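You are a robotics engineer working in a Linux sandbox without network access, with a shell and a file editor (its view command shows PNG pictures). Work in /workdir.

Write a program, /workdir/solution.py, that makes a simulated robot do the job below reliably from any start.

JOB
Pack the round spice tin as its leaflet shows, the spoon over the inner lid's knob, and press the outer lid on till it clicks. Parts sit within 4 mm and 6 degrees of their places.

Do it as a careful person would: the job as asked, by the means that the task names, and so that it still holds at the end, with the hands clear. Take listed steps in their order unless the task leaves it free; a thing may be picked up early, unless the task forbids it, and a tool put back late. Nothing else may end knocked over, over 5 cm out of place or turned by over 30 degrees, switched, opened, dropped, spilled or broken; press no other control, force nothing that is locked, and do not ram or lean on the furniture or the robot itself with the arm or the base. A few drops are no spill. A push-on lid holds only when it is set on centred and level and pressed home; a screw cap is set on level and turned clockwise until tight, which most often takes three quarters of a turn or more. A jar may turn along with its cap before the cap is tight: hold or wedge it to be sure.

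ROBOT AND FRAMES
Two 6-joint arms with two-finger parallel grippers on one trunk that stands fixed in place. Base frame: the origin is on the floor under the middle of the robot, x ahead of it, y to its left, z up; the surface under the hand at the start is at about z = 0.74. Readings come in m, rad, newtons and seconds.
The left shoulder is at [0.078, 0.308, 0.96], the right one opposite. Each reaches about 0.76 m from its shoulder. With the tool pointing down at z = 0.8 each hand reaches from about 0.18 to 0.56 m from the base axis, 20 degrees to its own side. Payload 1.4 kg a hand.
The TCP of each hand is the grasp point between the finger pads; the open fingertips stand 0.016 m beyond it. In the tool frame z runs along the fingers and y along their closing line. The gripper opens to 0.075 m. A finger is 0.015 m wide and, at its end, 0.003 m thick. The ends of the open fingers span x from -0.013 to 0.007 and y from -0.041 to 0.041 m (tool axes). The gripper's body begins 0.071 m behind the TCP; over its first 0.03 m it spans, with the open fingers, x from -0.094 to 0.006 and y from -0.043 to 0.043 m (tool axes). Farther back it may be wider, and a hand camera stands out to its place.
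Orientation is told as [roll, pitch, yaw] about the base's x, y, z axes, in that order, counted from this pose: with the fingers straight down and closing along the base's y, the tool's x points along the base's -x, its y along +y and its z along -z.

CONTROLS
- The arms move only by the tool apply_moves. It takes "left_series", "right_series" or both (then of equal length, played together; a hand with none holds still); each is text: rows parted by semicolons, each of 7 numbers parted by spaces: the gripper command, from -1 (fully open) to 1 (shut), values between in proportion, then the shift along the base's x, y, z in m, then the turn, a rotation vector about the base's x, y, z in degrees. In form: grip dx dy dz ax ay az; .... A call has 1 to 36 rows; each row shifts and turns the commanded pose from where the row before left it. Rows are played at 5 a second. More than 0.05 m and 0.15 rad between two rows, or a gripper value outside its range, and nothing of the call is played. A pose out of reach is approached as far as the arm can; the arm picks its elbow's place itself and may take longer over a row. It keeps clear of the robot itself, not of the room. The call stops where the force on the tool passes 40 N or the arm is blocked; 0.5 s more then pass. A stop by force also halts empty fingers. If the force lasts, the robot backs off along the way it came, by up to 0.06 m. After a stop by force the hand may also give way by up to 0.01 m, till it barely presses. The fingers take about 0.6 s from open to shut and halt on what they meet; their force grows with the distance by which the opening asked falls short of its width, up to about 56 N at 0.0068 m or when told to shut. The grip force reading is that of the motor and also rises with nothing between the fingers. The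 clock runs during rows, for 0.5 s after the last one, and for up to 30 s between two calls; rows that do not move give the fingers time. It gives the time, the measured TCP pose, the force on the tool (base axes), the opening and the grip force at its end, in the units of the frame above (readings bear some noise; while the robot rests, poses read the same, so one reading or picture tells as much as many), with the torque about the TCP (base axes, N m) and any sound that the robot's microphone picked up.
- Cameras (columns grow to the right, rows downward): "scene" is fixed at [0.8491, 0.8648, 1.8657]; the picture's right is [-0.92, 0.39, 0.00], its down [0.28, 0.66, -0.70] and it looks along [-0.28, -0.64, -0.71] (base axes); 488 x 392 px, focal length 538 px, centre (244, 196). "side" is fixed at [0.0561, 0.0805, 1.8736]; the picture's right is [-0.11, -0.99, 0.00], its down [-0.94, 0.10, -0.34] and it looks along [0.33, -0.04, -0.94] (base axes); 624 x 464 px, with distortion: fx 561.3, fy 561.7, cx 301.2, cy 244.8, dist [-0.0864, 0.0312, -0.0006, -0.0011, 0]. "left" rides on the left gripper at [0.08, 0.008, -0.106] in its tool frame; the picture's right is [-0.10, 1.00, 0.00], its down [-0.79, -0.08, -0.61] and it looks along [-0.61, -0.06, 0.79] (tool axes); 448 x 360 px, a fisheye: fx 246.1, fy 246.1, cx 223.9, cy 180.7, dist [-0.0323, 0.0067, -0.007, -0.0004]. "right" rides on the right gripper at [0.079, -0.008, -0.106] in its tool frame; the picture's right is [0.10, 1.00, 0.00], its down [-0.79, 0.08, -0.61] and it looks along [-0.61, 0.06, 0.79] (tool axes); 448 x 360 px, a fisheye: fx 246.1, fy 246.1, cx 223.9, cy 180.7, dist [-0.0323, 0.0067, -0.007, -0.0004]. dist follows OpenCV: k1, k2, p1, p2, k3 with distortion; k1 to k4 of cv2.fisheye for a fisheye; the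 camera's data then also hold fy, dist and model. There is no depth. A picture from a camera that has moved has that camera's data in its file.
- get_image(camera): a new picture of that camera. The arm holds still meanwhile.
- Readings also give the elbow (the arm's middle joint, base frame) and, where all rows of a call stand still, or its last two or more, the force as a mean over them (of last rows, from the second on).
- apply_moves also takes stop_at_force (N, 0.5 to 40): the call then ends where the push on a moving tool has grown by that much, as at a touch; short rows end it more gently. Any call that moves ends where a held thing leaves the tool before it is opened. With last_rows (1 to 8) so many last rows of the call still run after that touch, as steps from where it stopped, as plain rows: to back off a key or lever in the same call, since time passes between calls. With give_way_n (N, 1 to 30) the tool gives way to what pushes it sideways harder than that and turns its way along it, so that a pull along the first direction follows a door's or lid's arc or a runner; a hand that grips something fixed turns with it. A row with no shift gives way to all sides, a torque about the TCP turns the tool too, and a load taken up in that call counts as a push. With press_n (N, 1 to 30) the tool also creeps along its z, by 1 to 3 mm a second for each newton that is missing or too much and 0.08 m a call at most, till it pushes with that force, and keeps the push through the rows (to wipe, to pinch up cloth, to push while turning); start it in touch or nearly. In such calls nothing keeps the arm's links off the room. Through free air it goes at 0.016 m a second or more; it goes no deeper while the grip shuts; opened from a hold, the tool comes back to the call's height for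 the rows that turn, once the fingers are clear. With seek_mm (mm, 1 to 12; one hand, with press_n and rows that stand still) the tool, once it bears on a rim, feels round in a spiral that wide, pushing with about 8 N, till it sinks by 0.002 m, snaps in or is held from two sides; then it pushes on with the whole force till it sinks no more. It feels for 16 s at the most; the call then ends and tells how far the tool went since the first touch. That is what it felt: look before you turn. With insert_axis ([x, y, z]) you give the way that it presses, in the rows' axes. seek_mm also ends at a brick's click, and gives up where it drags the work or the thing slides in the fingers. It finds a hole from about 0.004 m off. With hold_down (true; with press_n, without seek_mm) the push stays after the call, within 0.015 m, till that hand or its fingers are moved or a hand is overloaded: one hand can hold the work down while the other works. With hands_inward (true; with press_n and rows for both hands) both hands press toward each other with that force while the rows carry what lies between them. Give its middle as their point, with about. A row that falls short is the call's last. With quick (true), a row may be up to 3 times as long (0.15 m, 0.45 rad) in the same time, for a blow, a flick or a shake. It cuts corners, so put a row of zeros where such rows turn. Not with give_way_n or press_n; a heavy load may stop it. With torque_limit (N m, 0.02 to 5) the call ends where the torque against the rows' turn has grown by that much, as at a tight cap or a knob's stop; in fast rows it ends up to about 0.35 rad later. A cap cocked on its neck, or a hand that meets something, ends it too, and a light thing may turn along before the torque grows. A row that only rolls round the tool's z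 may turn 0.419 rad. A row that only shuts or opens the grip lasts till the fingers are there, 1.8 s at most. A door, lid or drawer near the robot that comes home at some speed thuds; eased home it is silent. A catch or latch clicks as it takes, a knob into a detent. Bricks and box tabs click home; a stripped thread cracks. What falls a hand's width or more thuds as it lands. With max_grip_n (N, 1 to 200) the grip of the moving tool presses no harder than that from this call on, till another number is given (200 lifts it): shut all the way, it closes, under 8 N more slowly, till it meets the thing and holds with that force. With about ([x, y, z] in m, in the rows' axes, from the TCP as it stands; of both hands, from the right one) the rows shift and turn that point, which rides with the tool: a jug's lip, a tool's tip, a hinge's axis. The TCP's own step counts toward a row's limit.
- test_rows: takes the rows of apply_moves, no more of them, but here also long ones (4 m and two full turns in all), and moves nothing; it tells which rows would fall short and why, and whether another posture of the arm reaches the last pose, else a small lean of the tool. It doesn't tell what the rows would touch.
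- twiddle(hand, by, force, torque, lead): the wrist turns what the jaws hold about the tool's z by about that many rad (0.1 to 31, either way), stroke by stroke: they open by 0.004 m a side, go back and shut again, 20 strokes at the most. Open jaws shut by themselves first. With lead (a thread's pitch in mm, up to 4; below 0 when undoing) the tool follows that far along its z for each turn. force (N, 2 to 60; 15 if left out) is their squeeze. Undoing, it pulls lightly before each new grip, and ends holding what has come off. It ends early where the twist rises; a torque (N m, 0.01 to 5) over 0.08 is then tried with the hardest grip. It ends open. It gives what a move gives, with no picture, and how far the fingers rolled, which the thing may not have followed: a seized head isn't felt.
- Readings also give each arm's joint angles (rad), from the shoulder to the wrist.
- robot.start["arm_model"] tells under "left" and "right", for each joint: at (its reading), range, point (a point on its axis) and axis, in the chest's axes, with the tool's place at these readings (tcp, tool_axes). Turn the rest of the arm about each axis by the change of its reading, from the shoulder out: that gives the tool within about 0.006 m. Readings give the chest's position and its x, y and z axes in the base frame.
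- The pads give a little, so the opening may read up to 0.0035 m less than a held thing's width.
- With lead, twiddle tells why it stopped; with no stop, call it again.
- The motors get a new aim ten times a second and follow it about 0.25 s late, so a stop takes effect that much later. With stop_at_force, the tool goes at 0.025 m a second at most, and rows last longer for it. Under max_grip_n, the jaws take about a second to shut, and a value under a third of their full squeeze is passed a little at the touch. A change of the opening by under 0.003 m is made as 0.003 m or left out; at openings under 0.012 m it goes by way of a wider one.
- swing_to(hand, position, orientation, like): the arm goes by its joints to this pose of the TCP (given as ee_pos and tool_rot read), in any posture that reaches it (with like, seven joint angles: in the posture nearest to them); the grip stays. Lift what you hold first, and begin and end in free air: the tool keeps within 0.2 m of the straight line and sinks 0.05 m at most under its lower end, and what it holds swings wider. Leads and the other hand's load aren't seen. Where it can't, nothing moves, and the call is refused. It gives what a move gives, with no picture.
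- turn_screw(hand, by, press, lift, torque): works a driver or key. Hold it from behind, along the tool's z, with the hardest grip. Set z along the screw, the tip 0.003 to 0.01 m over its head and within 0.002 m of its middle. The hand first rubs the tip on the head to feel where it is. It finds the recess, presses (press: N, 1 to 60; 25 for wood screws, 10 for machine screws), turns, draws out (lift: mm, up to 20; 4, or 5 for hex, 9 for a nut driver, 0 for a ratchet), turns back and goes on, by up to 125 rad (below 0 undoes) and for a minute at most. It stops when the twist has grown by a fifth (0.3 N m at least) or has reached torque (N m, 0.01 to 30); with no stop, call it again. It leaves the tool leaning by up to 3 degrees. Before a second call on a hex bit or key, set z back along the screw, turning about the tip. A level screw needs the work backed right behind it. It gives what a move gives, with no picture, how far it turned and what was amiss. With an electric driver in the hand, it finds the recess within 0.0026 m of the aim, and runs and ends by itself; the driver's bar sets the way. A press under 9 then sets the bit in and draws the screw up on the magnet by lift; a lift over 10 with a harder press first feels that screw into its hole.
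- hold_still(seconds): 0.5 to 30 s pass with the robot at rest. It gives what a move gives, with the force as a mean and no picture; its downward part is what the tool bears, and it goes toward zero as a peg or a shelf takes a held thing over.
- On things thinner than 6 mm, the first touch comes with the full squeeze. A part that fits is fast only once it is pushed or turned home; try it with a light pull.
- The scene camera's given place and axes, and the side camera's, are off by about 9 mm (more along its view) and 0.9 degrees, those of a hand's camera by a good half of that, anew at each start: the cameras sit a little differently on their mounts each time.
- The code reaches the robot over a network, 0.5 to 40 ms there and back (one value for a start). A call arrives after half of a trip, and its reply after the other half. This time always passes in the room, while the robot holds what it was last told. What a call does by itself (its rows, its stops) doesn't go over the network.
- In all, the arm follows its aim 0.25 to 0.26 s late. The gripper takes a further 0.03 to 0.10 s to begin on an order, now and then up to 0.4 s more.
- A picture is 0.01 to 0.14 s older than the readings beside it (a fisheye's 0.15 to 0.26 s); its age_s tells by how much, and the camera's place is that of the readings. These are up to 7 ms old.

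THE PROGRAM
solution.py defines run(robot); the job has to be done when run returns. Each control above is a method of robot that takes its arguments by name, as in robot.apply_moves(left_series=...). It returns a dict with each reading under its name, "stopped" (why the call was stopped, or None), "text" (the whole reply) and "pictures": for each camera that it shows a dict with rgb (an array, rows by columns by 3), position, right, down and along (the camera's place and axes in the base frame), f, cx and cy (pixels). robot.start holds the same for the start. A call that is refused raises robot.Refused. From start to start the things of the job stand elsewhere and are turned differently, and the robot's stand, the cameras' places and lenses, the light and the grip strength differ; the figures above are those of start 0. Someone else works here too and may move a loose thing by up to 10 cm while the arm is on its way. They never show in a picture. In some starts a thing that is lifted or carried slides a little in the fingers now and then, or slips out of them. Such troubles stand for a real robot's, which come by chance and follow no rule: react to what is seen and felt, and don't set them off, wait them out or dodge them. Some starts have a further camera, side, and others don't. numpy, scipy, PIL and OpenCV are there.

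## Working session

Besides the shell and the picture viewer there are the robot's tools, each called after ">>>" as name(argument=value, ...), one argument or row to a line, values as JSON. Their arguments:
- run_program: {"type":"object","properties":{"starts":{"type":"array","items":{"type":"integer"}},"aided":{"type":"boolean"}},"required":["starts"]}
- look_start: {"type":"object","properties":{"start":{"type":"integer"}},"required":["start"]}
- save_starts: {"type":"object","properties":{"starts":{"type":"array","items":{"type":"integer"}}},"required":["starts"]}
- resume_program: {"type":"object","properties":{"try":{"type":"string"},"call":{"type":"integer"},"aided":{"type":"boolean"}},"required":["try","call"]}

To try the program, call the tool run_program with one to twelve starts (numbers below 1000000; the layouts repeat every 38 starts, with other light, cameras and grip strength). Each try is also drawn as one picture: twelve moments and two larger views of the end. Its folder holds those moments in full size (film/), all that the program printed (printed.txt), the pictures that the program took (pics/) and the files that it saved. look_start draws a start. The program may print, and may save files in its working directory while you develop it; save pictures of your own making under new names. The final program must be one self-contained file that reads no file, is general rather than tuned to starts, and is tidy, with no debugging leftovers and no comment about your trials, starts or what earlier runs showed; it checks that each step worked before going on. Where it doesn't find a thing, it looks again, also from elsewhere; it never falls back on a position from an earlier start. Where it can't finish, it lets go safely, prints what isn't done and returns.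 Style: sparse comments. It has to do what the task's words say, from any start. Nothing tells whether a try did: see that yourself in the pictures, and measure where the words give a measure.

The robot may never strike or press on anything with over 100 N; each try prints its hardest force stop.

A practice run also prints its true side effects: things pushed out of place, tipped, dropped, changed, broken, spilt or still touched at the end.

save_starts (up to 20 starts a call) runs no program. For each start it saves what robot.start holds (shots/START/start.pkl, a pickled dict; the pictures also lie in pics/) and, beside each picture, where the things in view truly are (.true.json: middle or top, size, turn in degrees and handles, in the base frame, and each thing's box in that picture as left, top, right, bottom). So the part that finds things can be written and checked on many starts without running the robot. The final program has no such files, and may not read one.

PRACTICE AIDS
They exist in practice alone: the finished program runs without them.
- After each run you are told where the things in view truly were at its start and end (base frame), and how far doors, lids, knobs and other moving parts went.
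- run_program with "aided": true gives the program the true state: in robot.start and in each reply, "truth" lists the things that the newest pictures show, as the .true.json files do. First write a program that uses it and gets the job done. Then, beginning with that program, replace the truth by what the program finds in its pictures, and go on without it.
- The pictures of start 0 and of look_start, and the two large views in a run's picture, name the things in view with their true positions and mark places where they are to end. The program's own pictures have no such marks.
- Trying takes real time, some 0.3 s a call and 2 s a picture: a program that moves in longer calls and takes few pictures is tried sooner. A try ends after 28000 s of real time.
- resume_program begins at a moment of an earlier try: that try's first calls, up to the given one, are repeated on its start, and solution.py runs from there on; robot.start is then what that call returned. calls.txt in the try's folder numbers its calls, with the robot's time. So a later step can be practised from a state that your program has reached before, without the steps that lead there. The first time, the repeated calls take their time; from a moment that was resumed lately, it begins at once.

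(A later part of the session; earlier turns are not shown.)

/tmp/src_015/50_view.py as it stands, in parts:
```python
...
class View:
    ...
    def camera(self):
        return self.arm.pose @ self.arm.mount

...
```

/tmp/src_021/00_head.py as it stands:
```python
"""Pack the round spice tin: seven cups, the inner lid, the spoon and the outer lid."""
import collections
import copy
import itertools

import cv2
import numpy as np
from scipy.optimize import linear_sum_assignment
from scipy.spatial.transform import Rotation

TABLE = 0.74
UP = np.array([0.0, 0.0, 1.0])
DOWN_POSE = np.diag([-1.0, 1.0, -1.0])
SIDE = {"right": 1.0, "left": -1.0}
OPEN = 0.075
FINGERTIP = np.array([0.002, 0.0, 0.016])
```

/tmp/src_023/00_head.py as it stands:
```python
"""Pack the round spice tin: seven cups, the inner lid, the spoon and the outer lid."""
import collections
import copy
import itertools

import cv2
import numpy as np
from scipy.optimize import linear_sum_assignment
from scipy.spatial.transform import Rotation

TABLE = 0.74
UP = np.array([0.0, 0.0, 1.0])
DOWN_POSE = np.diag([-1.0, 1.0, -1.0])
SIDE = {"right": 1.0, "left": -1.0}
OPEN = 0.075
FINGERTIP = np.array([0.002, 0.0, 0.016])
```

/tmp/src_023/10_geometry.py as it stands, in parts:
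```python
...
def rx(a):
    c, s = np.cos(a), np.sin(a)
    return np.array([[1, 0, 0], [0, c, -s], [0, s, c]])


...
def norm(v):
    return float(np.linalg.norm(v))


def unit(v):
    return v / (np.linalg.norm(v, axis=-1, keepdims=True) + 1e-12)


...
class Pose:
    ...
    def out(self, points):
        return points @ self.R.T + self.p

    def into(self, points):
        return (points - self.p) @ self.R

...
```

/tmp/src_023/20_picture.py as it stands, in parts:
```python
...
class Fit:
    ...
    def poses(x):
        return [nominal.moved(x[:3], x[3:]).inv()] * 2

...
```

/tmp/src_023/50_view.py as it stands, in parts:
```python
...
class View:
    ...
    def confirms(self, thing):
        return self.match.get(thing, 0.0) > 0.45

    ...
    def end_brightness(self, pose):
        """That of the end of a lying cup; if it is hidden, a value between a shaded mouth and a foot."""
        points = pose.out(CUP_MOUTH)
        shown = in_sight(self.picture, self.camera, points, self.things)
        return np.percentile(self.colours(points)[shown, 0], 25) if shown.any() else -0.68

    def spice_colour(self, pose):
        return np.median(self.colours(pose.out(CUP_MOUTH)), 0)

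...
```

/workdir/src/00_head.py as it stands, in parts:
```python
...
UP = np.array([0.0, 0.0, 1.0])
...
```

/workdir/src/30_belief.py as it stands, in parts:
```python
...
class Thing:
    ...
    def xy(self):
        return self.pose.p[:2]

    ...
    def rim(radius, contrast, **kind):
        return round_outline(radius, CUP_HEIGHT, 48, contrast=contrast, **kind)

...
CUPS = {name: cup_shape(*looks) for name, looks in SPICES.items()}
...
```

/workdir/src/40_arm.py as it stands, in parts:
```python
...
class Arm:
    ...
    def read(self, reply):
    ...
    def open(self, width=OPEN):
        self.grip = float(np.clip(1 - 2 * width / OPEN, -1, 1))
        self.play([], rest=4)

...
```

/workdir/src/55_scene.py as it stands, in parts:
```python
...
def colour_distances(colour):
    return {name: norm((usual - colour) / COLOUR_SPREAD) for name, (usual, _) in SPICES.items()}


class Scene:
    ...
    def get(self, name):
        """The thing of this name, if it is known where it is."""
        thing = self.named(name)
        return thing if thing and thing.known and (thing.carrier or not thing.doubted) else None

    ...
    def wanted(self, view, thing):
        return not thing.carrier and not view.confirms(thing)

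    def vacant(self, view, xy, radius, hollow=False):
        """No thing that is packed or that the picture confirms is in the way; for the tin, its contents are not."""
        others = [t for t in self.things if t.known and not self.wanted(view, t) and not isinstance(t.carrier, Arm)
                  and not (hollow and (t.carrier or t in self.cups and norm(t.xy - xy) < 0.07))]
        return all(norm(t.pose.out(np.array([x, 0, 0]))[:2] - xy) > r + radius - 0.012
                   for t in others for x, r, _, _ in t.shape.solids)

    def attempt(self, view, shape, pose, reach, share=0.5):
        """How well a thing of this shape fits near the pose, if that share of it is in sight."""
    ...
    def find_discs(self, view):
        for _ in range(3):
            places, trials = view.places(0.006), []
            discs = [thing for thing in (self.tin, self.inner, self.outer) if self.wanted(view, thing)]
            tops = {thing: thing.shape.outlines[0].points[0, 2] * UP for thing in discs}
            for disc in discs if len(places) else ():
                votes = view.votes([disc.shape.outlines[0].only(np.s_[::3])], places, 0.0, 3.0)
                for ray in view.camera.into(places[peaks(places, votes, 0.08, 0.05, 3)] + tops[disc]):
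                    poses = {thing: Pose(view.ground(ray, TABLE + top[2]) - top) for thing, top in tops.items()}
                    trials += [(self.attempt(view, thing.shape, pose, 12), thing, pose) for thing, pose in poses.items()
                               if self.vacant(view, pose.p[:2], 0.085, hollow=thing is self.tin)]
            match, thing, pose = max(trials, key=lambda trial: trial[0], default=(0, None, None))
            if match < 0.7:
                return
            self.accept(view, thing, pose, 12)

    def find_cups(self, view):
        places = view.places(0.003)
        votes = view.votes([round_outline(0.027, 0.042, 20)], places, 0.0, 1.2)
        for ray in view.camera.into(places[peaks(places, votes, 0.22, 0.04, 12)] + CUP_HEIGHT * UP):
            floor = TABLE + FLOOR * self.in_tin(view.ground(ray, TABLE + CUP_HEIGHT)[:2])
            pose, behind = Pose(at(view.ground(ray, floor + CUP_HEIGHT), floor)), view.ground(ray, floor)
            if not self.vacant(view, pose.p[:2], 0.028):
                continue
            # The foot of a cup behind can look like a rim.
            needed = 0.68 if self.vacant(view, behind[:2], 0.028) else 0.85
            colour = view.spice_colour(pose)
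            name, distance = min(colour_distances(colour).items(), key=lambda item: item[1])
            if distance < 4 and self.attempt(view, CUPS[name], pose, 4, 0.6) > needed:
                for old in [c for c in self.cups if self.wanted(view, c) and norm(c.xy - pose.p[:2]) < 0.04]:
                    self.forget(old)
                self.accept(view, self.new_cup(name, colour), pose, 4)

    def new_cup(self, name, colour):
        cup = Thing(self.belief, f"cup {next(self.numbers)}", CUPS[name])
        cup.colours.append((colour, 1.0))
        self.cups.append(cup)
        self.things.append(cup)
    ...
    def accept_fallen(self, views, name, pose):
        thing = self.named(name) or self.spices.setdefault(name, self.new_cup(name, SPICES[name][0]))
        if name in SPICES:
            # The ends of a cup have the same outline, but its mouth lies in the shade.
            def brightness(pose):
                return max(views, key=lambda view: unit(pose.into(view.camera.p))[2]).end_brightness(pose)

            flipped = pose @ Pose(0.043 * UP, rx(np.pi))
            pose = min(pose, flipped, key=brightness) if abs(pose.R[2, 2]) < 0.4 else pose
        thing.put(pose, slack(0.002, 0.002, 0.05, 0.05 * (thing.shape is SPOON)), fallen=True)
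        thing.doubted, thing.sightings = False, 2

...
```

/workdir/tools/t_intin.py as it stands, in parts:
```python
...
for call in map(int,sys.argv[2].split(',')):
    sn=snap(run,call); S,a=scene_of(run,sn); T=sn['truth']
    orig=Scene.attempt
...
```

```bash
cd /workdir; grep -n -A8 "def vacant" /tmp/src_021/55_scene.py /tmp/src_023/55_scene.py; cat src/60_plan.py
```

```text
/tmp/src_021/55_scene.py:123:    def vacant(self, view, xy, radius):
/tmp/src_021/55_scene.py-124-        """No thing that the picture confirms, or that is being used, stands in the way."""
/tmp/src_021/55_scene.py-125-        return all(norm(t.pose.out(np.array([x, 0, 0]))[:2] - xy) > r + radius - 0.012
/tmp/src_021/55_scene.py-126-                   for t in self.things if t.known and not self.wanted(view, t) and not isinstance(t.carrier, Arm)
/tmp/src_021/55_scene.py-127-                   for x, r, _, _ in t.shape.solids)
/tmp/src_021/55_scene.py-128-
/tmp/src_021/55_scene.py-129-    def attempt(self, view, shape, pose, reach, share=0.5):
/tmp/src_021/55_scene.py-130-        """How well a thing of this shape fits near the pose, if that share of it is in sight."""
/tmp/src_021/55_scene.py-131-        self.trial.shape = shape
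--
/tmp/src_023/55_scene.py:125:    def vacant(self, view, xy, radius, hollow=False):
/tmp/src_023/55_scene.py-126-        """No thing that is packed or that the picture confirms is in the way; for the tin, its contents are not."""
/tmp/src_023/55_scene.py-127-        others = [t for t in self.things if t.known and not self.wanted(view, t) and not isinstance(t.carrier, Arm)
/tmp/src_023/55_scene.py-128-                  and not (hollow and (t.carrier or t in self.cups and norm(t.xy - xy) < 0.07))]
/tmp/src_023/55_scene.py-129-        return all(norm(t.pose.out(np.array([x, 0, 0]))[:2] - xy) > r + radius - 0.012
/tmp/src_023/55_scene.py-130-                   for t in others for x, r, _, _ in t.shape.solids)
/tmp/src_023/55_scene.py-131-
/tmp/src_023/55_scene.py-132-    def attempt(self, view, shape, pose, reach, share=0.5):
/tmp/src_023/55_scene.py-133-        """How well a thing of this shape fits near the pose, if that share of it is in sight."""

# ---------------------------------------------------------------- planning

TRAVEL_HEIGHT = 0.072
PITCHES = np.radians([-20, -10, 0, 8, 15, 20, 25, 30, 35, 40, 45, 50, 56])
HEADINGS = np.radians(np.arange(-110, 111, 10))
RELAY_COST = 3.0

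Carry = collections.namedtuple("Carry", "cost arm grip pitch turned yaw spot")
NO_CARRY = Carry(np.inf, *[None] * 6)


def hand_points(opening):
    z = -np.sort(-np.r_[np.arange(0.016, -0.024, -0.004), np.linspace(-0.024, -0.062, 6)])
    front, back, thickness = (np.interp(-z, -FINGER_SECTIONS[:, 0], FINGER_SECTIONS[:, k]) for k in (1, 2, 3))
    finger = np.vstack([np.c_[front + k * (back - front), opening / 2 + outer * thickness, z]
                        for k, outer in ((0, 0), (0, 1), (0.5, 1), (1, 1))])
    return np.vstack([finger, finger * [1, -1, 1], HAND_BODY])


class Room:
    """What stands in a hand's way, each thing taken as solid down to the table.

    A wall runs along the table's right edge, and the things of another job stand beyond its left edge.
    """

    def __init__(self, scene, without=None):
        things = [t for t in scene.things if t.known and t is not without and not isinstance(t.carrier, Arm)
                  and (t.carrier or t is scene.tin or not t.doubted)]
        self.solids = np.array([[*t.pose.out(np.array([x, 0, top])), radius, t.shape is TIN]
                                for t in things for x, radius, _, top in t.shape.solids]
                               + [[*at(shoulder(hand), 1.25), 0.062, False] for hand in SIDE])
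        self.leaflet = scene.leaflet.pose if scene.leaflet.known else None
        self.table, self.wall = scene.table, scene.table[0, 1] - 0.012

    def clearance(self, points, centre=None):
        """The least gap around each set of points; about a centre inside the tin, that is hollow."""
        x, y, z = np.moveaxis(points, -1, 0)
        gap = np.minimum(np.maximum(x - BEAM_FRONT, z - BEAM_TOP), y - self.wall)
        for beyond in (0.04, 0.16):
            gap = np.minimum(gap, np.maximum(self.table[1, 1] - y, z - TABLE - 2 * beyond) + beyond)
        for *middle, top, radius, hollow in self.solids:
            across = np.hypot(x - middle[0], y - middle[1]) - radius
            if hollow and centre is not None and norm(centre - middle) < radius:
                across = -across - 0.002
            gap = np.minimum(gap, np.maximum(across, z - top))
        if self.leaflet:
            x, y, z = np.moveaxis(self.leaflet.into(points), -1, 0)
            slope = (z * LEAFLET_DEPTH - x * LEAFLET_HEIGHT) / np.hypot(LEAFLET_DEPTH, LEAFLET_HEIGHT)
            gap = np.minimum(gap, np.max([np.abs(y) - LEAFLET_HALF, slope, z - LEAFLET_HEIGHT], 0) - 0.008)
        return gap.min(-1)

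    def gaps(self, poses, points, centre=None):
        return self.clearance(np.array([pose.out(points) for pose in poses]), centre)

    def spare(self, shape, pose):
        """The gap around a thing that is set down on the table in this pose."""
        return min(self.clearance(at(pose.out(np.array([x, 0, z])), TABLE)[None]) - radius
                   for x, radius, *ends in shape.solids for z in ends)


def lift_strain(arm, tool):
    return arm.strain(tool) + arm.strain(tool.moved(TRAVEL_HEIGHT * UP), 0.01) / 2


def ways(arm, room, pose, grips, fine=False):
    """The cost and the turn of each way to hold a thing at this pose. Round things count the best turn alone."""
    outward, best = bearing(pose.p - shoulder(arm.hand)), {}
    for grip in grips:
        holds = []
        for pitch, turned in itertools.product(PITCHES, outward + HEADINGS if grip.turns is None else grip.turns):
            tool = pose @ grip.hold(turned, pitch)
            cost = lift_strain(arm, tool) + ((pitch - 0.15) / (0.25 if fine else 0.5)) ** 2
            if cost < np.inf and grip.pitches[0] < pitch < grip.pitches[1]:
                holds.append((cost, pitch, turned, tool))
        if holds:
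            points = hand_points(grip.width + 0.005 if fine else grip.opening)
            gaps = room.gaps([tool for *_, tool in holds], points, pose.p[:2])
            for (cost, pitch, turned, _), gap in zip(holds, gaps + (0.006 if fine else 0.0)):
                cost += 30 * np.exp(-gap / 0.003) + 2 * np.exp(-gap / 0.012) + grip.cost
                key = grip, pitch, None if grip.turns is None else turned
                if gap > 0.002 and cost < best.get(key, (np.inf,))[0]:
                    best[key] = cost, turned
    return best


def link(arm, here, there, goal, spot=None):
    """The cheapest carry between two sets of ways."""
    carries = [Carry(here[key][0] + there[key][0], arm, key[0], key[1], here[key][1],
                     bearing(goal.R[:, 0]) + (there[key][1] if key[2] is None else 0.0), spot)
               for key in here if key in there]
    return min(carries, key=lambda carry: carry.cost, default=NO_CARRY)


def free_spots(room, thing, arm, count):
    """Roomy places on the table that this arm and the right one reach with ease."""
    radius = min(thing.shape.radius, 0.095)
    near, far = np.maximum(room.table[0] + radius + 0.015, [0.27, -0.42]), np.minimum(room.table[1] - radius, [0.58, 0.24])
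    x, y = np.meshgrid(np.arange(near[0], far[0], 0.015), np.arange(near[1], far[1], 0.015))
    places = np.stack([x.ravel(), y.ravel(), np.full(x.size, TABLE)], 1)
    gap = room.clearance(places[:, None]) - radius
    stretch = sum((np.linalg.norm((places - shoulder(hand))[:, :2], axis=1) - 0.38) ** 2 for hand in {arm.hand, "right"})
    votes = np.where(gap > 0.015, 10 + np.minimum(gap, 0.06) / 0.02 - stretch / 0.01, -1)
    return places[peaks(places, votes, 0, 0.05, count)]


def plan_carry(scene, thing, goal):
    """How to bring a thing to its goal in the tin: at once with the right hand, or by way of a free spot."""
    right, room, shape = scene.arms["right"], Room(scene, thing), thing.shape
    packed = scene.in_tin(thing.xy)
    at_goal = ways(right, room, goal, shape.grips[:1], fine=True)
    here = {arm: ways(arm, room, thing.frame, shape.grips, packed) for arm in scene.arms.values()}
    best = link(right, here[right], at_goal, goal)
    for arm in here:
        if min([cost for cost, _ in here[arm].values()], default=np.inf) + RELAY_COST > best.cost:
            continue
        for spot in free_spots(room, thing, arm, 4):
            outward = bearing(spot - shoulder("right"))
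            for yaw in outward + np.radians([0, 45, -45, 90, -90]) if shape is SPOON else [0.0]:
                pose = Pose(spot - at(along(yaw) * BOWL / 2 * (shape is SPOON), 0), rz(yaw))
                first = link(arm, here[arm], ways(arm, room, pose, shape.grips), pose, pose.p)
                second = link(right, ways(right, room, pose, shape.grips[:1]), at_goal, goal)
                if first.cost + second.cost + RELAY_COST < best.cost:
                    best = first._replace(cost=first.cost + second.cost + RELAY_COST)
    if best.cost == np.inf:
        raise Trouble("no hand can get at it")
    return best


def plan_rescue(scene, thing):
    """How to take a thing that has fallen, so that it can be stood up, or at least be turned part of the way."""
    room, pose, best = Room(scene, thing), thing.pose, NO_CARRY
    grips = thing.shape.grips + SIDE_GRIPS * (thing in scene.cups)
    for arm, grip in itertools.product(scene.arms.values(), grips):
        turns = bearing(pose.R[2]) + np.radians(np.arange(0, 360, 10)) if grip.turns is None else grip.turns
        points = hand_points(min(grip.opening, grip.width + 0.012))
        for turned, pitch in itertools.product(turns, np.radians(np.arange(-150, 210, 10))):
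            tool = pose @ grip.hold(turned, pitch)
            lean, left_over = tilt(-tool.R), max(0, pitch - 0.8, -pitch - 0.4)
            cost = grip.cost + (lean / 0.5) ** 2 + (tool.R[2, 1] / 0.25) ** 2 + 30 * min(left_over, 1) ** 2 + 5 * left_over
            if lean < 1.05 and grip.pitches[0] < pitch < grip.pitches[1] and cost < best.cost:
                gap = min(room.gaps([tool], points, pose.p[:2])[0], 3 * (tool.out(points)[:, 2].min() - TABLE))
                cost += lift_strain(arm, tool) + 15 * np.exp(-gap / 0.003)
                if gap > -0.006 and cost < best.cost:
                    best = Carry(cost, arm, grip, pitch, turned, None, None)
    if best is NO_CARRY:
        raise Trouble("no hand can get at it where it fell")
    return best


def plan_rest(scene, arm):
    """The pose in which to set the load down on a free spot, as upright as the arm allows."""
    room, local, points, best = Room(scene), arm.load.local, hand_points(OPEN), (np.inf, None)
    for spot in free_spots(room, arm.load, arm, 5):
        for heading, pitch in itertools.product(bearing(spot - shoulder(arm.hand)) + HEADINGS[1::2], [-0.9, -0.7, -0.5, *PITCHES]):
            rest = Pose(spot, tool_axes(heading, pitch) @ local.R)
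            rest = rest.moved((TABLE - rest.out(arm.load.shape.hull)[:, 2].min()) * UP)
            tool = rest @ local.inv()
            cost = lift_strain(arm, tool) + (tilt(rest.R) / 0.15) ** 2
            if cost < best[0] and min(room.gaps([tool], points)[0], room.spare(arm.load.shape, rest)) > 0.008:
                best = cost, rest
    if best[1] is None:
        raise Trouble("there is no free spot to set it down")
    return best[1]


def ways_between(arm, a, b):
    """Poses to pass: none, one drawn in toward the robot, or those that the joints pass on their own."""
    straight = line(arm.hand, a, b, 0.02)
    middle = straight[(len(straight) - 1) // 2]
    inward = at(np.array([0.40, -0.15 * SIDE[arm.hand]]) - middle.p[:2], 0)
    joints = np.linspace(arm.joints_for(a), arm.joints_for(b), 7)[1:-1]
    return [[], [middle.moved(0.4 * inward)], [middle.moved(inward)],
            [arm.true_pose(q, 0.0, arm.belief[arm.hand]) for q in joints]]


def plan_route(scene, arm, goal):
    """Poses that lead to the goal: straight up, over all that stands about, and straight down."""
    points, room, best = hand_points(arm.width), Room(scene), (-np.inf, None)
    if arm.load:
        points = np.vstack([points, arm.pose.into(arm.load.hull)])
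    enough = np.clip(room.gaps([arm.pose, goal], points).min() - 0.002, 0.004, 0.013)
    for height in TABLE + TRAVEL_HEIGHT + np.array([0, 0.02, 0.05, 0.09, 0.13]):
        a, b = (pose.moved(max(0, height - pose.out(points)[:, 2].min()) * UP) for pose in (arm.pose, goal))
        for passed in ways_between(arm, a, b):
            path = [pose for start, end in zip([a, *passed], [*passed, b]) for pose in line(arm.hand, start, end, 0.02)]
            over_table = [pose.out(points)[:, 2].min() - TABLE - 0.03 for pose in path]
            short = np.array([max(0.0, 0.02 - arm.leeway(pose)[1].min()) for pose in path])
            gap = min(0.013, (np.minimum(room.gaps(path, points), over_table) - 0.25 * short).min())
            if gap > 0 and gap - 0.1 * short.max() > best[0] + 0.001:
                best = gap - 0.1 * short.max(), [a, *passed, b, goal]
            if best[0] >= enough:
                return best[1]
    if best[1] is None:
        raise Trouble(f"there is no clear way for the {arm.hand} hand")
    return best[1]


def visible_share(scene, arm, tool, thing):
    return in_sight(scene.pictures[arm.hand], tool @ arm.mount, thing.hull, []).mean()


def plan_viewpoint(scene, arm, point, way):
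    """A pose from which the camera sees the point from about this way, clear of the fingers; None if there is none."""
    room, points, outward = Room(scene), hand_points(OPEN), bearing(point - shoulder(arm.hand))
    aims = unit(np.array([[0, -0.33, 1], [0, -0.55, 1], [0.5, -0.3, 1], [-0.5, -0.3, 1], [0.8, 0, 1], [-0.8, 0, 1]]))
    options, best = [], (np.inf, None)
    for heading, pitch, lean, aim in itertools.product(HEADINGS[1::2], np.radians([-15, 0, 12, 24, 36]), (0, 0.4), aims):
        R = rz(outward) @ ry(-lean) @ tool_axes(heading, pitch)
        tool = Pose(point - R @ arm.mount.out(0.24 * aim), R)
        tool = tool.moved(max(0.0, TABLE + 0.115 - tool.out(points)[:, 2].min()) * UP)
        aside = norm(unit(tool.out(arm.mount.p) - point) - unit(way))
        options.append(((pitch / 0.4) ** 2 + 5 * lean + 3 * aim[0] ** 2 + (aside / 0.12) ** 2, tool))
    for cost, tool in sorted(options, key=lambda option: option[0]):
        if cost < best[0] and cost + arm.strain(tool) < best[0] and room.gaps([tool], points)[0] > 0.02:
            shown = in_sight(scene.pictures[arm.hand], tool @ arm.mount, point + circle(0.04, 0.0, 12), [])
            best = min(best, (cost + arm.strain(tool) + 30 * (1 - shown.mean()), tool), key=lambda option: option[0])
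    return best[1]
```

```bash
cd /workdir; cat src/00_head.py src/10_geometry.py src/40_arm.py
```

```text
"""Pack the round spice tin: seven cups, the inner lid, the spoon and the outer lid."""
import collections
import contextlib
import copy
import itertools

import cv2
import numpy as np
from scipy.optimize import linear_sum_assignment
from scipy.spatial.transform import Rotation

TABLE = 0.74
UP = np.array([0.0, 0.0, 1.0])
DOWN_POSE = np.diag([-1.0, 1.0, -1.0])
SIDE = {"right": 1.0, "left": -1.0}
OPEN = 0.075
FINGERTIP = np.array([0.002, 0.0, 0.016])


# ---------------------------------------------------------------- geometry

def rx(a):
    c, s = np.cos(a), np.sin(a)
    return np.array([[1, 0, 0], [0, c, -s], [0, s, c]])


def ry(a):
    c, s = np.cos(a), np.sin(a)
    return np.array([[c, 0, s], [0, 1, 0], [-s, 0, c]])


def rz(a):
    c, s = np.cos(a), np.sin(a)
    return np.array([[c, -s, 0], [s, c, 0], [0, 0, 1]])


def turn(vector):
    return cv2.Rodrigues(np.asarray(vector, float))[0]


def turn_vector(R):
    return Rotation.from_matrix(R).as_rotvec()


def norm(v):
    return float(np.linalg.norm(v))


def unit(v):
    return v / (np.linalg.norm(v, axis=-1, keepdims=True) + 1e-12)


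def wrap(a):
    return (a + np.pi) % (2 * np.pi) - np.pi


def along(angle):
    return np.array([np.cos(angle), np.sin(angle)])


def bearing(v):
    return float(np.arctan2(v[1], v[0]))


def at(xy, z):
    return np.array([xy[0], xy[1], z])


def circle(radius, z, n):
    a = (np.arange(n) + 0.5) * 2 * np.pi / n
    return np.stack([radius * np.cos(a), radius * np.sin(a), np.full(n, z)], 1)


def tilt(R):
    return float(np.arccos(np.clip(R[2, 2], -1, 1)))


def tool_axes(heading, pitch=0.0):
    """Fingers down, then leant by pitch so that they point toward the heading."""
    return rz(heading) @ ry(-pitch) @ DOWN_POSE


class Pose:
    def __init__(self, p, R=np.eye(3)):
        self.p, self.R = np.array(p, float), np.array(R, float)

    def __matmul__(self, other):
        return Pose(self.out(other.p), self.R @ other.R)

    def inv(self):
        return Pose(-self.R.T @ self.p, self.R.T)

    def out(self, points):
        return points @ self.R.T + self.p

    def into(self, points):
        return (points - self.p) @ self.R

    def moved(self, shift, rotation=(0, 0, 0)):
        return Pose(self.p + shift, turn(rotation) @ self.R)


# ---------------------------------------------------------------- arm model

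JOINT_LOW = np.array([-2.583, -1.5359, 0.0349, -1.5359, 0.0349, -2.0595])
JOINT_HIGH = np.array([3.019, 2.0595, 3.0543, 1.5359, 3.1067, 2.0595])
UPPER_ARM, FOREARM, WRIST = 0.264, np.array([-0.06, 0.0, 0.245]), 0.074
HAND = np.array([0.044, 0.0, 0.1662])


def shoulder(hand):
    return np.array([0.06, -0.3 * SIDE[hand], 0.96])


def chain(hand, q):
    """The tool's pose, and a point on each joint's axis with that axis."""
    s = SIDE[hand]
    p, R = shoulder(hand), rz(s * q[0])
    points, axes = [p], [s * UP]
    for angle, link in zip(q[1:4], ([0.02, 0, 0], [0, 0, UPPER_ARM], FOREARM)):
        p = p + R @ link
        R = R @ ry(angle)
        points.append(p)
        axes.append(R[:, 1])
    p = p + WRIST * R[:, 2]
    R = R @ rx(s * (q[4] - np.pi / 2))
    points += [p, p]
    axes += [s * R[:, 0], s * R[:, 2]]
    R = R @ rz(s * q[5])
    return Pose(p + R @ HAND, R), np.array(points), np.array(axes)


def forward(hand, q):
    return chain(hand, q)[0]


def inverse(hand, pose):
    """The joints for a pose; the elbow is straight if that is out of reach."""
    s = SIDE[hand]
    w = pose.p - pose.R @ HAND - shoulder(hand)
    swing = bearing(w)
    M = rz(-swing) @ pose.R
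    slope, lean = np.arctan2(M[0, 2], M[2, 2]) % (2 * np.pi), -np.arcsin(M[1, 2])
    roll = bearing((rx(-lean) @ ry(-slope) @ M)[:, 0])
    u, v = norm(w[:2]) - 0.02 - WRIST * np.sin(slope), w[2] - WRIST * np.cos(slope)
    length = norm(FOREARM)
    c = np.clip((u * u + v * v - UPPER_ARM ** 2 - length ** 2) / (2 * UPPER_ARM * length), -1, 1)
    bend = np.arccos(c)
    q2 = np.arctan2(u, v) - np.arctan2(length * np.sin(bend), UPPER_ARM + length * c)
    q3 = bend + np.arctan2(-FOREARM[0], FOREARM[2])
    return np.array([s * swing, q2, q3, slope - q2 - q3, np.pi / 2 + s * lean, s * roll])


# ---------------------------------------------------------------- arms

class Trouble(Exception):
    """A step did not work; the text says which."""


class GaveUp(Exception):
    """The job cannot be finished, though it was tried again and again."""


# Sections of a finger in the tool frame: z, front and back in x, thickness.
FINGER_SECTIONS = np.array([[16, -3.5, 7.3, 2.6], [8, -11.2, 6.8, 4.4], [0, -17.7, 6.3, 6.2], [-8, -23, 5.8, 8],
                            [-24, -34, 5, 15.7], [-52, -78, 5, 27], [-62, -92, 5, 27]]) / 1000
HAND_BODY = np.array([*itertools.product(np.linspace(-94, 6, 5), np.linspace(-48, 48, 4), [-69]),
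                      *itertools.product((-100, 20), (-50, 50), (-110, -190)),
                      *itertools.product((50, 66, 96), (-22, 0, 22), (-95, -125)),
                      *circle(45, -240, 8) - [44, 0, 0]]) / 1000
MID_POSTURE = np.array([0.4, 0.6, 1.3, 1.0, 1.57, 0.0])
# How an arm differs from its readings, in mm and mrad. The rows are the joints' offsets, their change
# with posture, gear play, passing drift, and the errors of the flange and of the stand.
ARM_BIAS = np.array([[1.1, 7.0, -2.6, 0, 0, 0], [-1.6, 3.4, -3.3, -11.3, -11.5, -1.8], [2.7, 1.9, 1.3, 1.2, 1.9, 1.9],
                     [0, 0, 0, 0, 0, 0], [-0.8, 0, -0.9, -1.3, -1.6, -1.3], [-2.2, 0, -2.8, 4.1, -13.6, 0.4]]) / 1000
ARM_SPREAD = np.array([[2.5, 4, 4, 35, 35, 35], [2.5, 4, 3, 3, 4, 2], [1.7, 0.7, 0.7, 0.7, 1, 2.5],
                       [2, 1.6, 1, 2.3, 1.6, 2.9], [0.6, 0.6, 0.8, 3, 3, 5], [1.5, 2, 1.5, 3, 3.5, 1]]) / 1000
PLAY, DRIFT = ARM_BIAS[2], ARM_SPREAD[3]
# The joints' stiffness (N m / rad), how far friction lets them trail their aim, and the least turn worth making.
STIFFNESS = np.array([80.0, 80, 80, 10, 10, 10])
FRICTION = np.array([4, 18, 9, 11, 8, 6.5]) / 1000
LEAST_TURN = np.array([0.8, 1.5, 2, 3, 2, 4]) / 1000
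FASTEST = np.array([0.12, 0.07, 0.11, 0.11, 0.14, 0.14])


def heading_of(hand, pose):
    """The tool's heading, within half a turn of the way from the shoulder to it."""
    outward = bearing(pose.p - shoulder(hand))
    return outward + wrap(bearing(pose.R[:, 1]) - np.pi / 2 - outward)


def line(hand, a, b, step):
    """Poses from a to b that turn about the vertical, so that a load stays upright."""
    first, last = heading_of(hand, a), heading_of(hand, b)
    lean = rz(-first) @ a.R
    change = turn_vector(rz(-last) @ b.R @ lean.T)
    n = int(max(norm(b.p - a.p) / step, np.hypot(last - first, norm(change)) / 0.13)) + 1
    return [Pose(a.p + (b.p - a.p) * k, rz(first + (last - first) * k) @ turn(change * k) @ lean)
            for k in np.arange(1, n + 1) / n]


class Arm:
    """Moves one hand in the true frame, through the estimate of how it differs from its readings."""

    def __init__(self, robot, belief, hand):
        self.robot, self.belief, self.hand, self.keys = robot, belief, hand, [hand]
        belief.reset(hand, ARM_SPREAD.ravel())
        self.q, self.lag, self.sag = None, np.zeros(6), np.zeros(6)
        self.grip, self.load, self.held_width = -1.0, None, None
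        self.read(robot.start)
        self.halted()
        self.mount, self.other, self.stopped, self.snapped = camera_mount(hand), None, None, False

    def read(self, reply):
        rotation = Rotation.from_euler("xyz", reply[self.hand + "_tool_rot"]).as_matrix()
        self.reading = Pose(reply[self.hand + "_ee_pos"], rotation @ DOWN_POSE)
        self.width, self.force = reply[self.hand + "_grip_width"], np.array(reply[self.hand + "_wrist_force"])
        q = inverse(self.hand, self.reading)
        if q[2] < 0.5:
            q = np.delete(reply[self.hand + "_joint angles"], 2)
        if self.q is not None:
            self.lag = np.clip(self.lag - (q - self.q) / PLAY, -1, 1)
            keep, spread = np.ones(36), np.zeros(36)
            keep[18:24] = np.exp(-np.abs(q - self.q) / 0.08 - 0.05)
            spread[18:24] = DRIFT * np.sqrt(1 - keep[18:24] ** 2)
            self.belief.fade(self.hand, spread, keep)
        self.q = q

    def halted(self):
        """The next rows count from about where the arm stands."""
        self.aim, self.command, self.anchored = self.reading, self.q, False

    def anchor(self):
        """A swing on the spot, in free air, makes the rows count from a known pose again."""
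        orientation = Rotation.from_matrix(self.aim.R @ DOWN_POSE).as_euler("xyz")
        with contextlib.suppress(self.robot.Refused):
            reply = self.robot.swing_to(hand=self.hand, position=self.aim.p.tolist(), orientation=orientation.tolist(),
                                        like=np.insert(self.q, 2, 0.0).tolist())
            self.anchored = True
            self.heed(reply)

    def heed(self, reply):
        self.read(reply)
        self.snapped |= "snap" in reply["text"] or "click" in reply["text"]
        self.stopped = reply["stopped"] or ("out of reach" if "out of reach" in reply["text"] else None)
        if reply["stopped"]:
            self.other.read(reply)
            self.other.halted()
        if self.stopped:
            self.halted()

    @staticmethod
    def faults(errors):
        """The joints' offsets, gains and play, the flange's pose, and the stand's shift and turn."""
        offset, gain, play, drift, flange, stand = errors.reshape(6, 6) + ARM_BIAS
        # The wrist's errors are largely made up for at the shoulder.
        swing, shift = [0.29 * offset[4], 0, 0, 0, 0, 0], [0.26 * offset[3], 0, 0]
        return offset + drift + swing, gain, play, flange, stand[:3] + shift, stand[3:]

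    def true_pose(self, q, lag, errors):
        offset, gain, play, flange, shift, lean = self.faults(errors)
        pose = forward(self.hand, q + offset + gain * (q - MID_POSTURE) + lag * play) @ Pose(flange[:3], turn(flange[3:]))
        return Pose(shoulder(self.hand) + shift, turn(lean)) @ pose.moved(-shoulder(self.hand))

    def pose_at(self, values):
        return self.true_pose(self.q, self.lag, values[self.hand])

    @property
    def pose(self):
        return self.pose_at(self.belief)

    def rough_joints(self, pose):
        offset, *_, shift, _ = self.faults(self.belief[self.hand])
        return inverse(self.hand, Pose(pose.p - shift, pose.R)) - offset

    def joints_for(self, pose):
        """The joints' readings, gear play aside, at which the tool truly is at this pose."""
        goal = pose
        for _ in range(3):
            miss = twist_between(self.true_pose(self.rough_joints(goal), 0.0, self.belief[self.hand]), pose)
            goal = goal.moved(miss[:3], miss[3:])
        return self.rough_joints(goal)

    def leeway(self, pose):
        """The joints at a pose, and how far each is from its limit and the elbow from straight, as read or truly."""
        q = np.array([self.rough_joints(pose), inverse(self.hand, pose)])
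        return q[0], np.c_[np.minimum(q - JOINT_LOW, JOINT_HIGH - q), (q[:, 2] - 0.5) / 2].min(0)

    def strain(self, pose, margin=0.06):
        """How awkward a pose is for the joints; infinite if it is out of reach or puts the hand on the table."""
        q, leeway = self.leeway(pose)
        if leeway.min() < margin or pose.out(HAND_BODY)[:, 2].min() < TABLE + 0.012:
            return np.inf
        return float((np.maximum(0.25 - leeway, 0) ** 2).sum() / 0.01 + (q[5] / 1.5) ** 2 + ((q[4] - np.pi / 2) / 0.6) ** 2)

    def play(self, commands, rest=3, **options):
        """Send joint angles as rows, and then rest for so many rows."""
        rows = []
        for command in np.clip(commands, JOINT_LOW + 0.005, JOINT_HIGH - 0.005) if len(commands) else ():
            steps = int(np.abs((command - self.command) / FASTEST).max()) + 1
            for q in np.linspace(self.command, command, steps + 1)[1:]:
                aim = forward(self.hand, q)
                step, self.aim, self.command = twist_between(self.aim, aim), aim, q
                n = int(max(norm(step[:3]) / 0.048, norm(step[3:]) / 0.145)) + 1
                rows += ["%.4f %.6f %.6f %.6f %.4f %.4f %.4f" % (self.grip, *step[:3] / n, *np.degrees(step[3:]) / n)] * n
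        rows += ["%.4f 0 0 0 0 0 0" % self.grip] * rest
        for i in range(0, len(rows), 36):
            try:
                reply = self.robot.apply_moves(**{self.hand + "_series": "; ".join(rows[i:i + 36])}, **options)
            except self.robot.Refused as refusal:
                self.halted()
                raise Trouble(f"a move was refused ({refusal})") from refusal
            self.heed(reply)
            if self.stopped:
                break
        if self.load:
            self.load.loosen(slack(0.0003, 0.0003, 0.004, 0.002))
            if abs(self.width - self.held_width) > 0.005 and self.grip == 1:
                raise Trouble("it slipped from the fingers")

    def move(self, *poses, step=0.012):
        """Go through these poses, each joint aimed so far ahead as its friction holds it back."""
        start, q, commands, way = self.pose, self.q + self.lag * PLAY, [], np.zeros(6)
        for a, b in zip((start, *poses), poses):
            for goal in map(self.joints_for, line(self.hand, a, b, step)):
                moving = np.abs(goal - q) > LEAST_TURN
                way, q = np.where(moving, np.sign(goal - q), way), np.where(moving, goal, q)
                if not commands:
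                    commands.append(self.q + self.sag + 0.7 * way * FRICTION)
                commands.append(np.where(way, q + way * (FRICTION + PLAY), self.q) + self.sag)
        self.play(commands)
        held_up = poses[-1].p[2] < start.p[2] and self.miss(poses[-1])[2] < -0.004
        if not self.stopped and not (held_up and norm(poses[-1].p - start.p) < 0.06):
            surprise = np.clip(commands[-1] - self.q - self.sag - way * FRICTION, -0.012, 0.012) * (way != 0)
            self.sag = np.clip(self.sag + 0.3 * surprise, -0.03, 0.03)

    def travel(self, *poses):
        self.move(*poses, step=0.03 if self.load else 0.045)
        if not self.anchored and not self.stopped and self.pose.p[2] > TABLE + 0.14:
            self.anchor()
        if norm(self.pose.p - poses[-1].p) > 0.025:
            raise Trouble(f"the {self.hand} arm was stopped on its way ({self.stopped})")

    def miss(self, pose):
        """How far the foot of the load, or else the fingertips, are from their place at this pose of the tool."""
        here = self.pose
        point = here.into(self.load.pose.p) if self.load else FINGERTIP
        return pose.out(point) - here.out(point)

    def settle(self, pose, across, height, tries=4):
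        for attempt in range(tries + 1):
            miss = self.miss(pose)
            there = norm(miss[:2]) < across and abs(miss[2]) < height
            if there or attempt == tries:
                return there
            self.move(pose)

    def push(self, point, force):
        """Push with this force at a point that the hand bears on, where the arm stands."""
        _, points, axes = chain(self.hand, self.q)
        give = np.cross(axes, point - points) @ force / STIFFNESS
        command = self.q + self.sag + give + np.clip(give, -FRICTION, FRICTION)
        self.play(np.linspace(self.command, command, 5)[1:])

    def open(self, width=OPEN):
        self.grip = float(np.clip(1 - 2 * width / OPEN, -1, 1))
        self.play([], rest=4)

    def shut(self, force):
        self.grip = 1.0
        self.play([], rest=8, max_grip_n=force)
```

```bash
cd /workdir/tools; export OMP_NUM_THREADS=1 OPENBLAS_NUM_THREADS=1; cp -r ../src /tmp/src_025; cat ed.py; python3 - <<'E'
from ed import *
f='/workdir/src/55_scene.py'
s=open(f).read()
def rep(a,b):
    global s
    assert s.count(a)==1,(a,s.count(a)); s=s.replace(a,b)
rep('''    def vacant(self, view, xy, radius, hollow=False):
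        """No thing that is packed or that the picture confirms is in the way; for the tin, its contents are not."""
        others = [t for t in self.things if t.known and not self.wanted(view, t) and not isinstance(t.carrier, Arm)
                  and not (hollow and (t.carrier or t in self.cups and norm(t.xy - xy) < 0.07))]
        return all(norm(t.pose.out(np.array([x, 0, 0]))[:2] - xy) > r + radius - 0.012
                   for t in others for x, r, _, _ in t.shape.solids)
''','''    def vacant(self, view, xy, radius, but=()):
        """No thing but these is in the way that is packed or that the picture confirms."""
        others = [t for t in self.things if t.known and t not in but and not self.wanted(view, t)
                  and not isinstance(t.carrier, Arm)]
        return all(norm(t.pose.out(np.array([x, 0, 0]))[:2] - xy) > r + radius - 0.012
                   for t in others for x, r, _, _ in t.shape.solids)

    def contents(self, xy):
        """What would be in the tin if that stood at xy."""
        return [t for t in self.things if t.carrier or t in self.cups and norm(t.xy - xy) < 0.07]
''')
rep('''                    trials += [(self.attempt(view, thing.shape, pose, 12), thing, pose) for thing, pose in poses.items()
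                               if self.vacant(view, pose.p[:2], 0.085, hollow=thing is self.tin)]
''','''                    trials += [(self.attempt(view, thing.shape, pose, 12), thing, pose) for thing, pose in poses.items()
                               if self.vacant(view, pose.p[:2], 0.085, self.contents(pose.p[:2]) * (thing is self.tin))]
''')
rep('''            if not self.vacant(view, pose.p[:2], 0.028):
                continue
            # The foot of a cup behind can look like a rim.
            needed = 0.68 if self.vacant(view, behind[:2], 0.028) else 0.85
            colour = view.spice_colour(pose)
            name, distance = min(colour_distances(colour).items(), key=lambda item: item[1])
            if distance < 4 and self.attempt(view, CUPS[name], pose, 4, 0.6) > needed:
''','''            colour = view.spice_colour(pose)
            name, distance = min(colour_distances(colour).items(), key=lambda item: item[1])
            # Only a cup that has gone missing is looked for inside the tin.
            strayed = name in self.last_places and not self.get(name)
            inside = [self.tin] * (strayed and self.tin.known and norm(pose.p[:2] - self.tin.xy) < 0.066)
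            if distance > 4 or not self.vacant(view, pose.p[:2], 0.028, inside):
                continue
            # The foot of a cup behind can look like a rim.
            needed = 0.68 if self.vacant(view, behind[:2], 0.028) else 0.85
            if self.attempt(view, CUPS[name], pose, 4, 0.6) > needed:
''')
rep('''            # The ends of a cup have the same outline, but its mouth lies in the shade.
            def brightness(pose):
                return max(views, key=lambda view: unit(pose.into(view.camera.p))[2]).end_brightness(pose)

            flipped = pose @ Pose(0.043 * UP, rx(np.pi))
            pose = min(pose, flipped, key=brightness) if abs(pose.R[2, 2]) < 0.4 else pose
''','''            def facing(pose):
                return max(views, key=lambda view: unit(pose.into(view.camera.p))[2])

            # The ends of a cup have the same outline, but its mouth lies in the shade or shows the spice.
            flipped = pose @ Pose(0.043 * UP, rx(np.pi))
            if abs(pose.R[2, 2]) < 0.4:
                pose = min(pose, flipped, key=lambda way: facing(way).end_brightness(way))
            elif pose.R[2, 2] < 0 and colour_distances(facing(flipped).spice_colour(flipped))[name] < 4:
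                pose = flipped
''')
open(f,'w').write(s)
E
sed -i 's/sn=snap(run,call); S,a=scene_of(run,sn); T=sn/sn=snap(run,call); S,a=scene_of(run,sn); S.last_places[sys.argv[3]]=S.tin.xy; T=sn/' t_intin.py
python3 t_intin.py 025_start38 165,167,169,171,173,175 turmeric | grep -v -e colour -e "vote near"
```

```text
def sub(f,a,b):
    f='/workdir/src/'+f if '/' not in f else f
    s=open(f).read(); assert s.count(a)==1,(f,s.count(a),a[:80]); open(f,'w').write(s.replace(a,b))
def between(f,a,b,new):
    f='/workdir/src/'+f if '/' not in f else f
    s=open(f).read(); assert s.count(a)==1,(f,s.count(a),a); i=s.index(a); j=s.index(b,i+1) if b else len(s); open(f,'w').write(s[:i]+new+s[j:])
   attempt ['turmeric'] [-56.36  11.65   4.35] 1.00 share 1.00
   attempt ['coriander'] [300.63   2.51   0.35] 0.46 share 1.00
165 165 look_from<inspect<sear true rel [-55.  12.   4.] found True [('cup 3', array([ 2., -0.,  4.]), True), ('cup 5', array([-41., -42.,   4.]), True), ('cup 6', array([ 16., -55.,   4.]), True), ('cup 1000', array([-56.,  13.,   4.]), False)]
   attempt ['turmeric'] [-55.45  12.53   4.36] 0.96 share 0.97
167 167 look_from<inspect<sear true rel [-55.  12.   4.] found True [('cup 3', array([ 3., -0.,  4.]), True), ('cup 5', array([-41., -42.,   4.]), True), ('cup 6', array([ 16., -55.,   4.]), True), ('cup 1000', array([-56.,  12.,   4.]), False)]
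   attempt ['turmeric'] [-55.94  11.69   4.36] 0.96 share 1.00
   attempt ['salt'] [231.72  -6.48   0.36] 0.54 share 0.67
169 169 look_from<inspect<sear true rel [-55.  12.   4.] found True [('cup 3', array([ 3., -0.,  5.]), True), ('cup 5', array([-41., -42.,   4.]), True), ('cup 6', array([ 16., -55.,   4.]), True), ('cup 1000', array([-56.,  12.,   4.]), False)]
   attempt ['turmeric'] [-57.37  11.7    4.35] 1.00 share 1.00
171 171 look_from<inspect<sear true rel [-55.  12.   4.] found True [('cup 3', array([ 3., -0.,  4.]), True), ('cup 5', array([-41., -42.,   4.]), True), ('cup 6', array([ 16., -55.,   4.]), True), ('cup 1000', array([-56.,  12.,   4.]), False)]
   attempt ['turmeric'] [-54.49  14.04   4.35] 0.97 share 0.84
173 173 look_from<inspect<sear true rel [-55.  12.   4.] found True [('cup 3', array([ 3., -0.,  4.]), True), ('cup 5', array([-41., -42.,   4.]), True), ('cup 6', array([ 16., -55.,   4.]), True), ('cup 1000', array([-56.,  12.,   4.]), False)]
   attempt ['turmeric'] [-55.99  12.39   4.35] 1.00 share 1.00
175 175 look_from<inspect<sear true rel [-55.  12.   4.] found True [('cup 3', array([ 3., -0.,  4.]), True), ('cup 5', array([-41., -42.,   4.]), True), ('cup 6', array([ 16., -55.,   4.]), True), ('cup 1000', array([-55.,  12.,   4.]), False)]
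```

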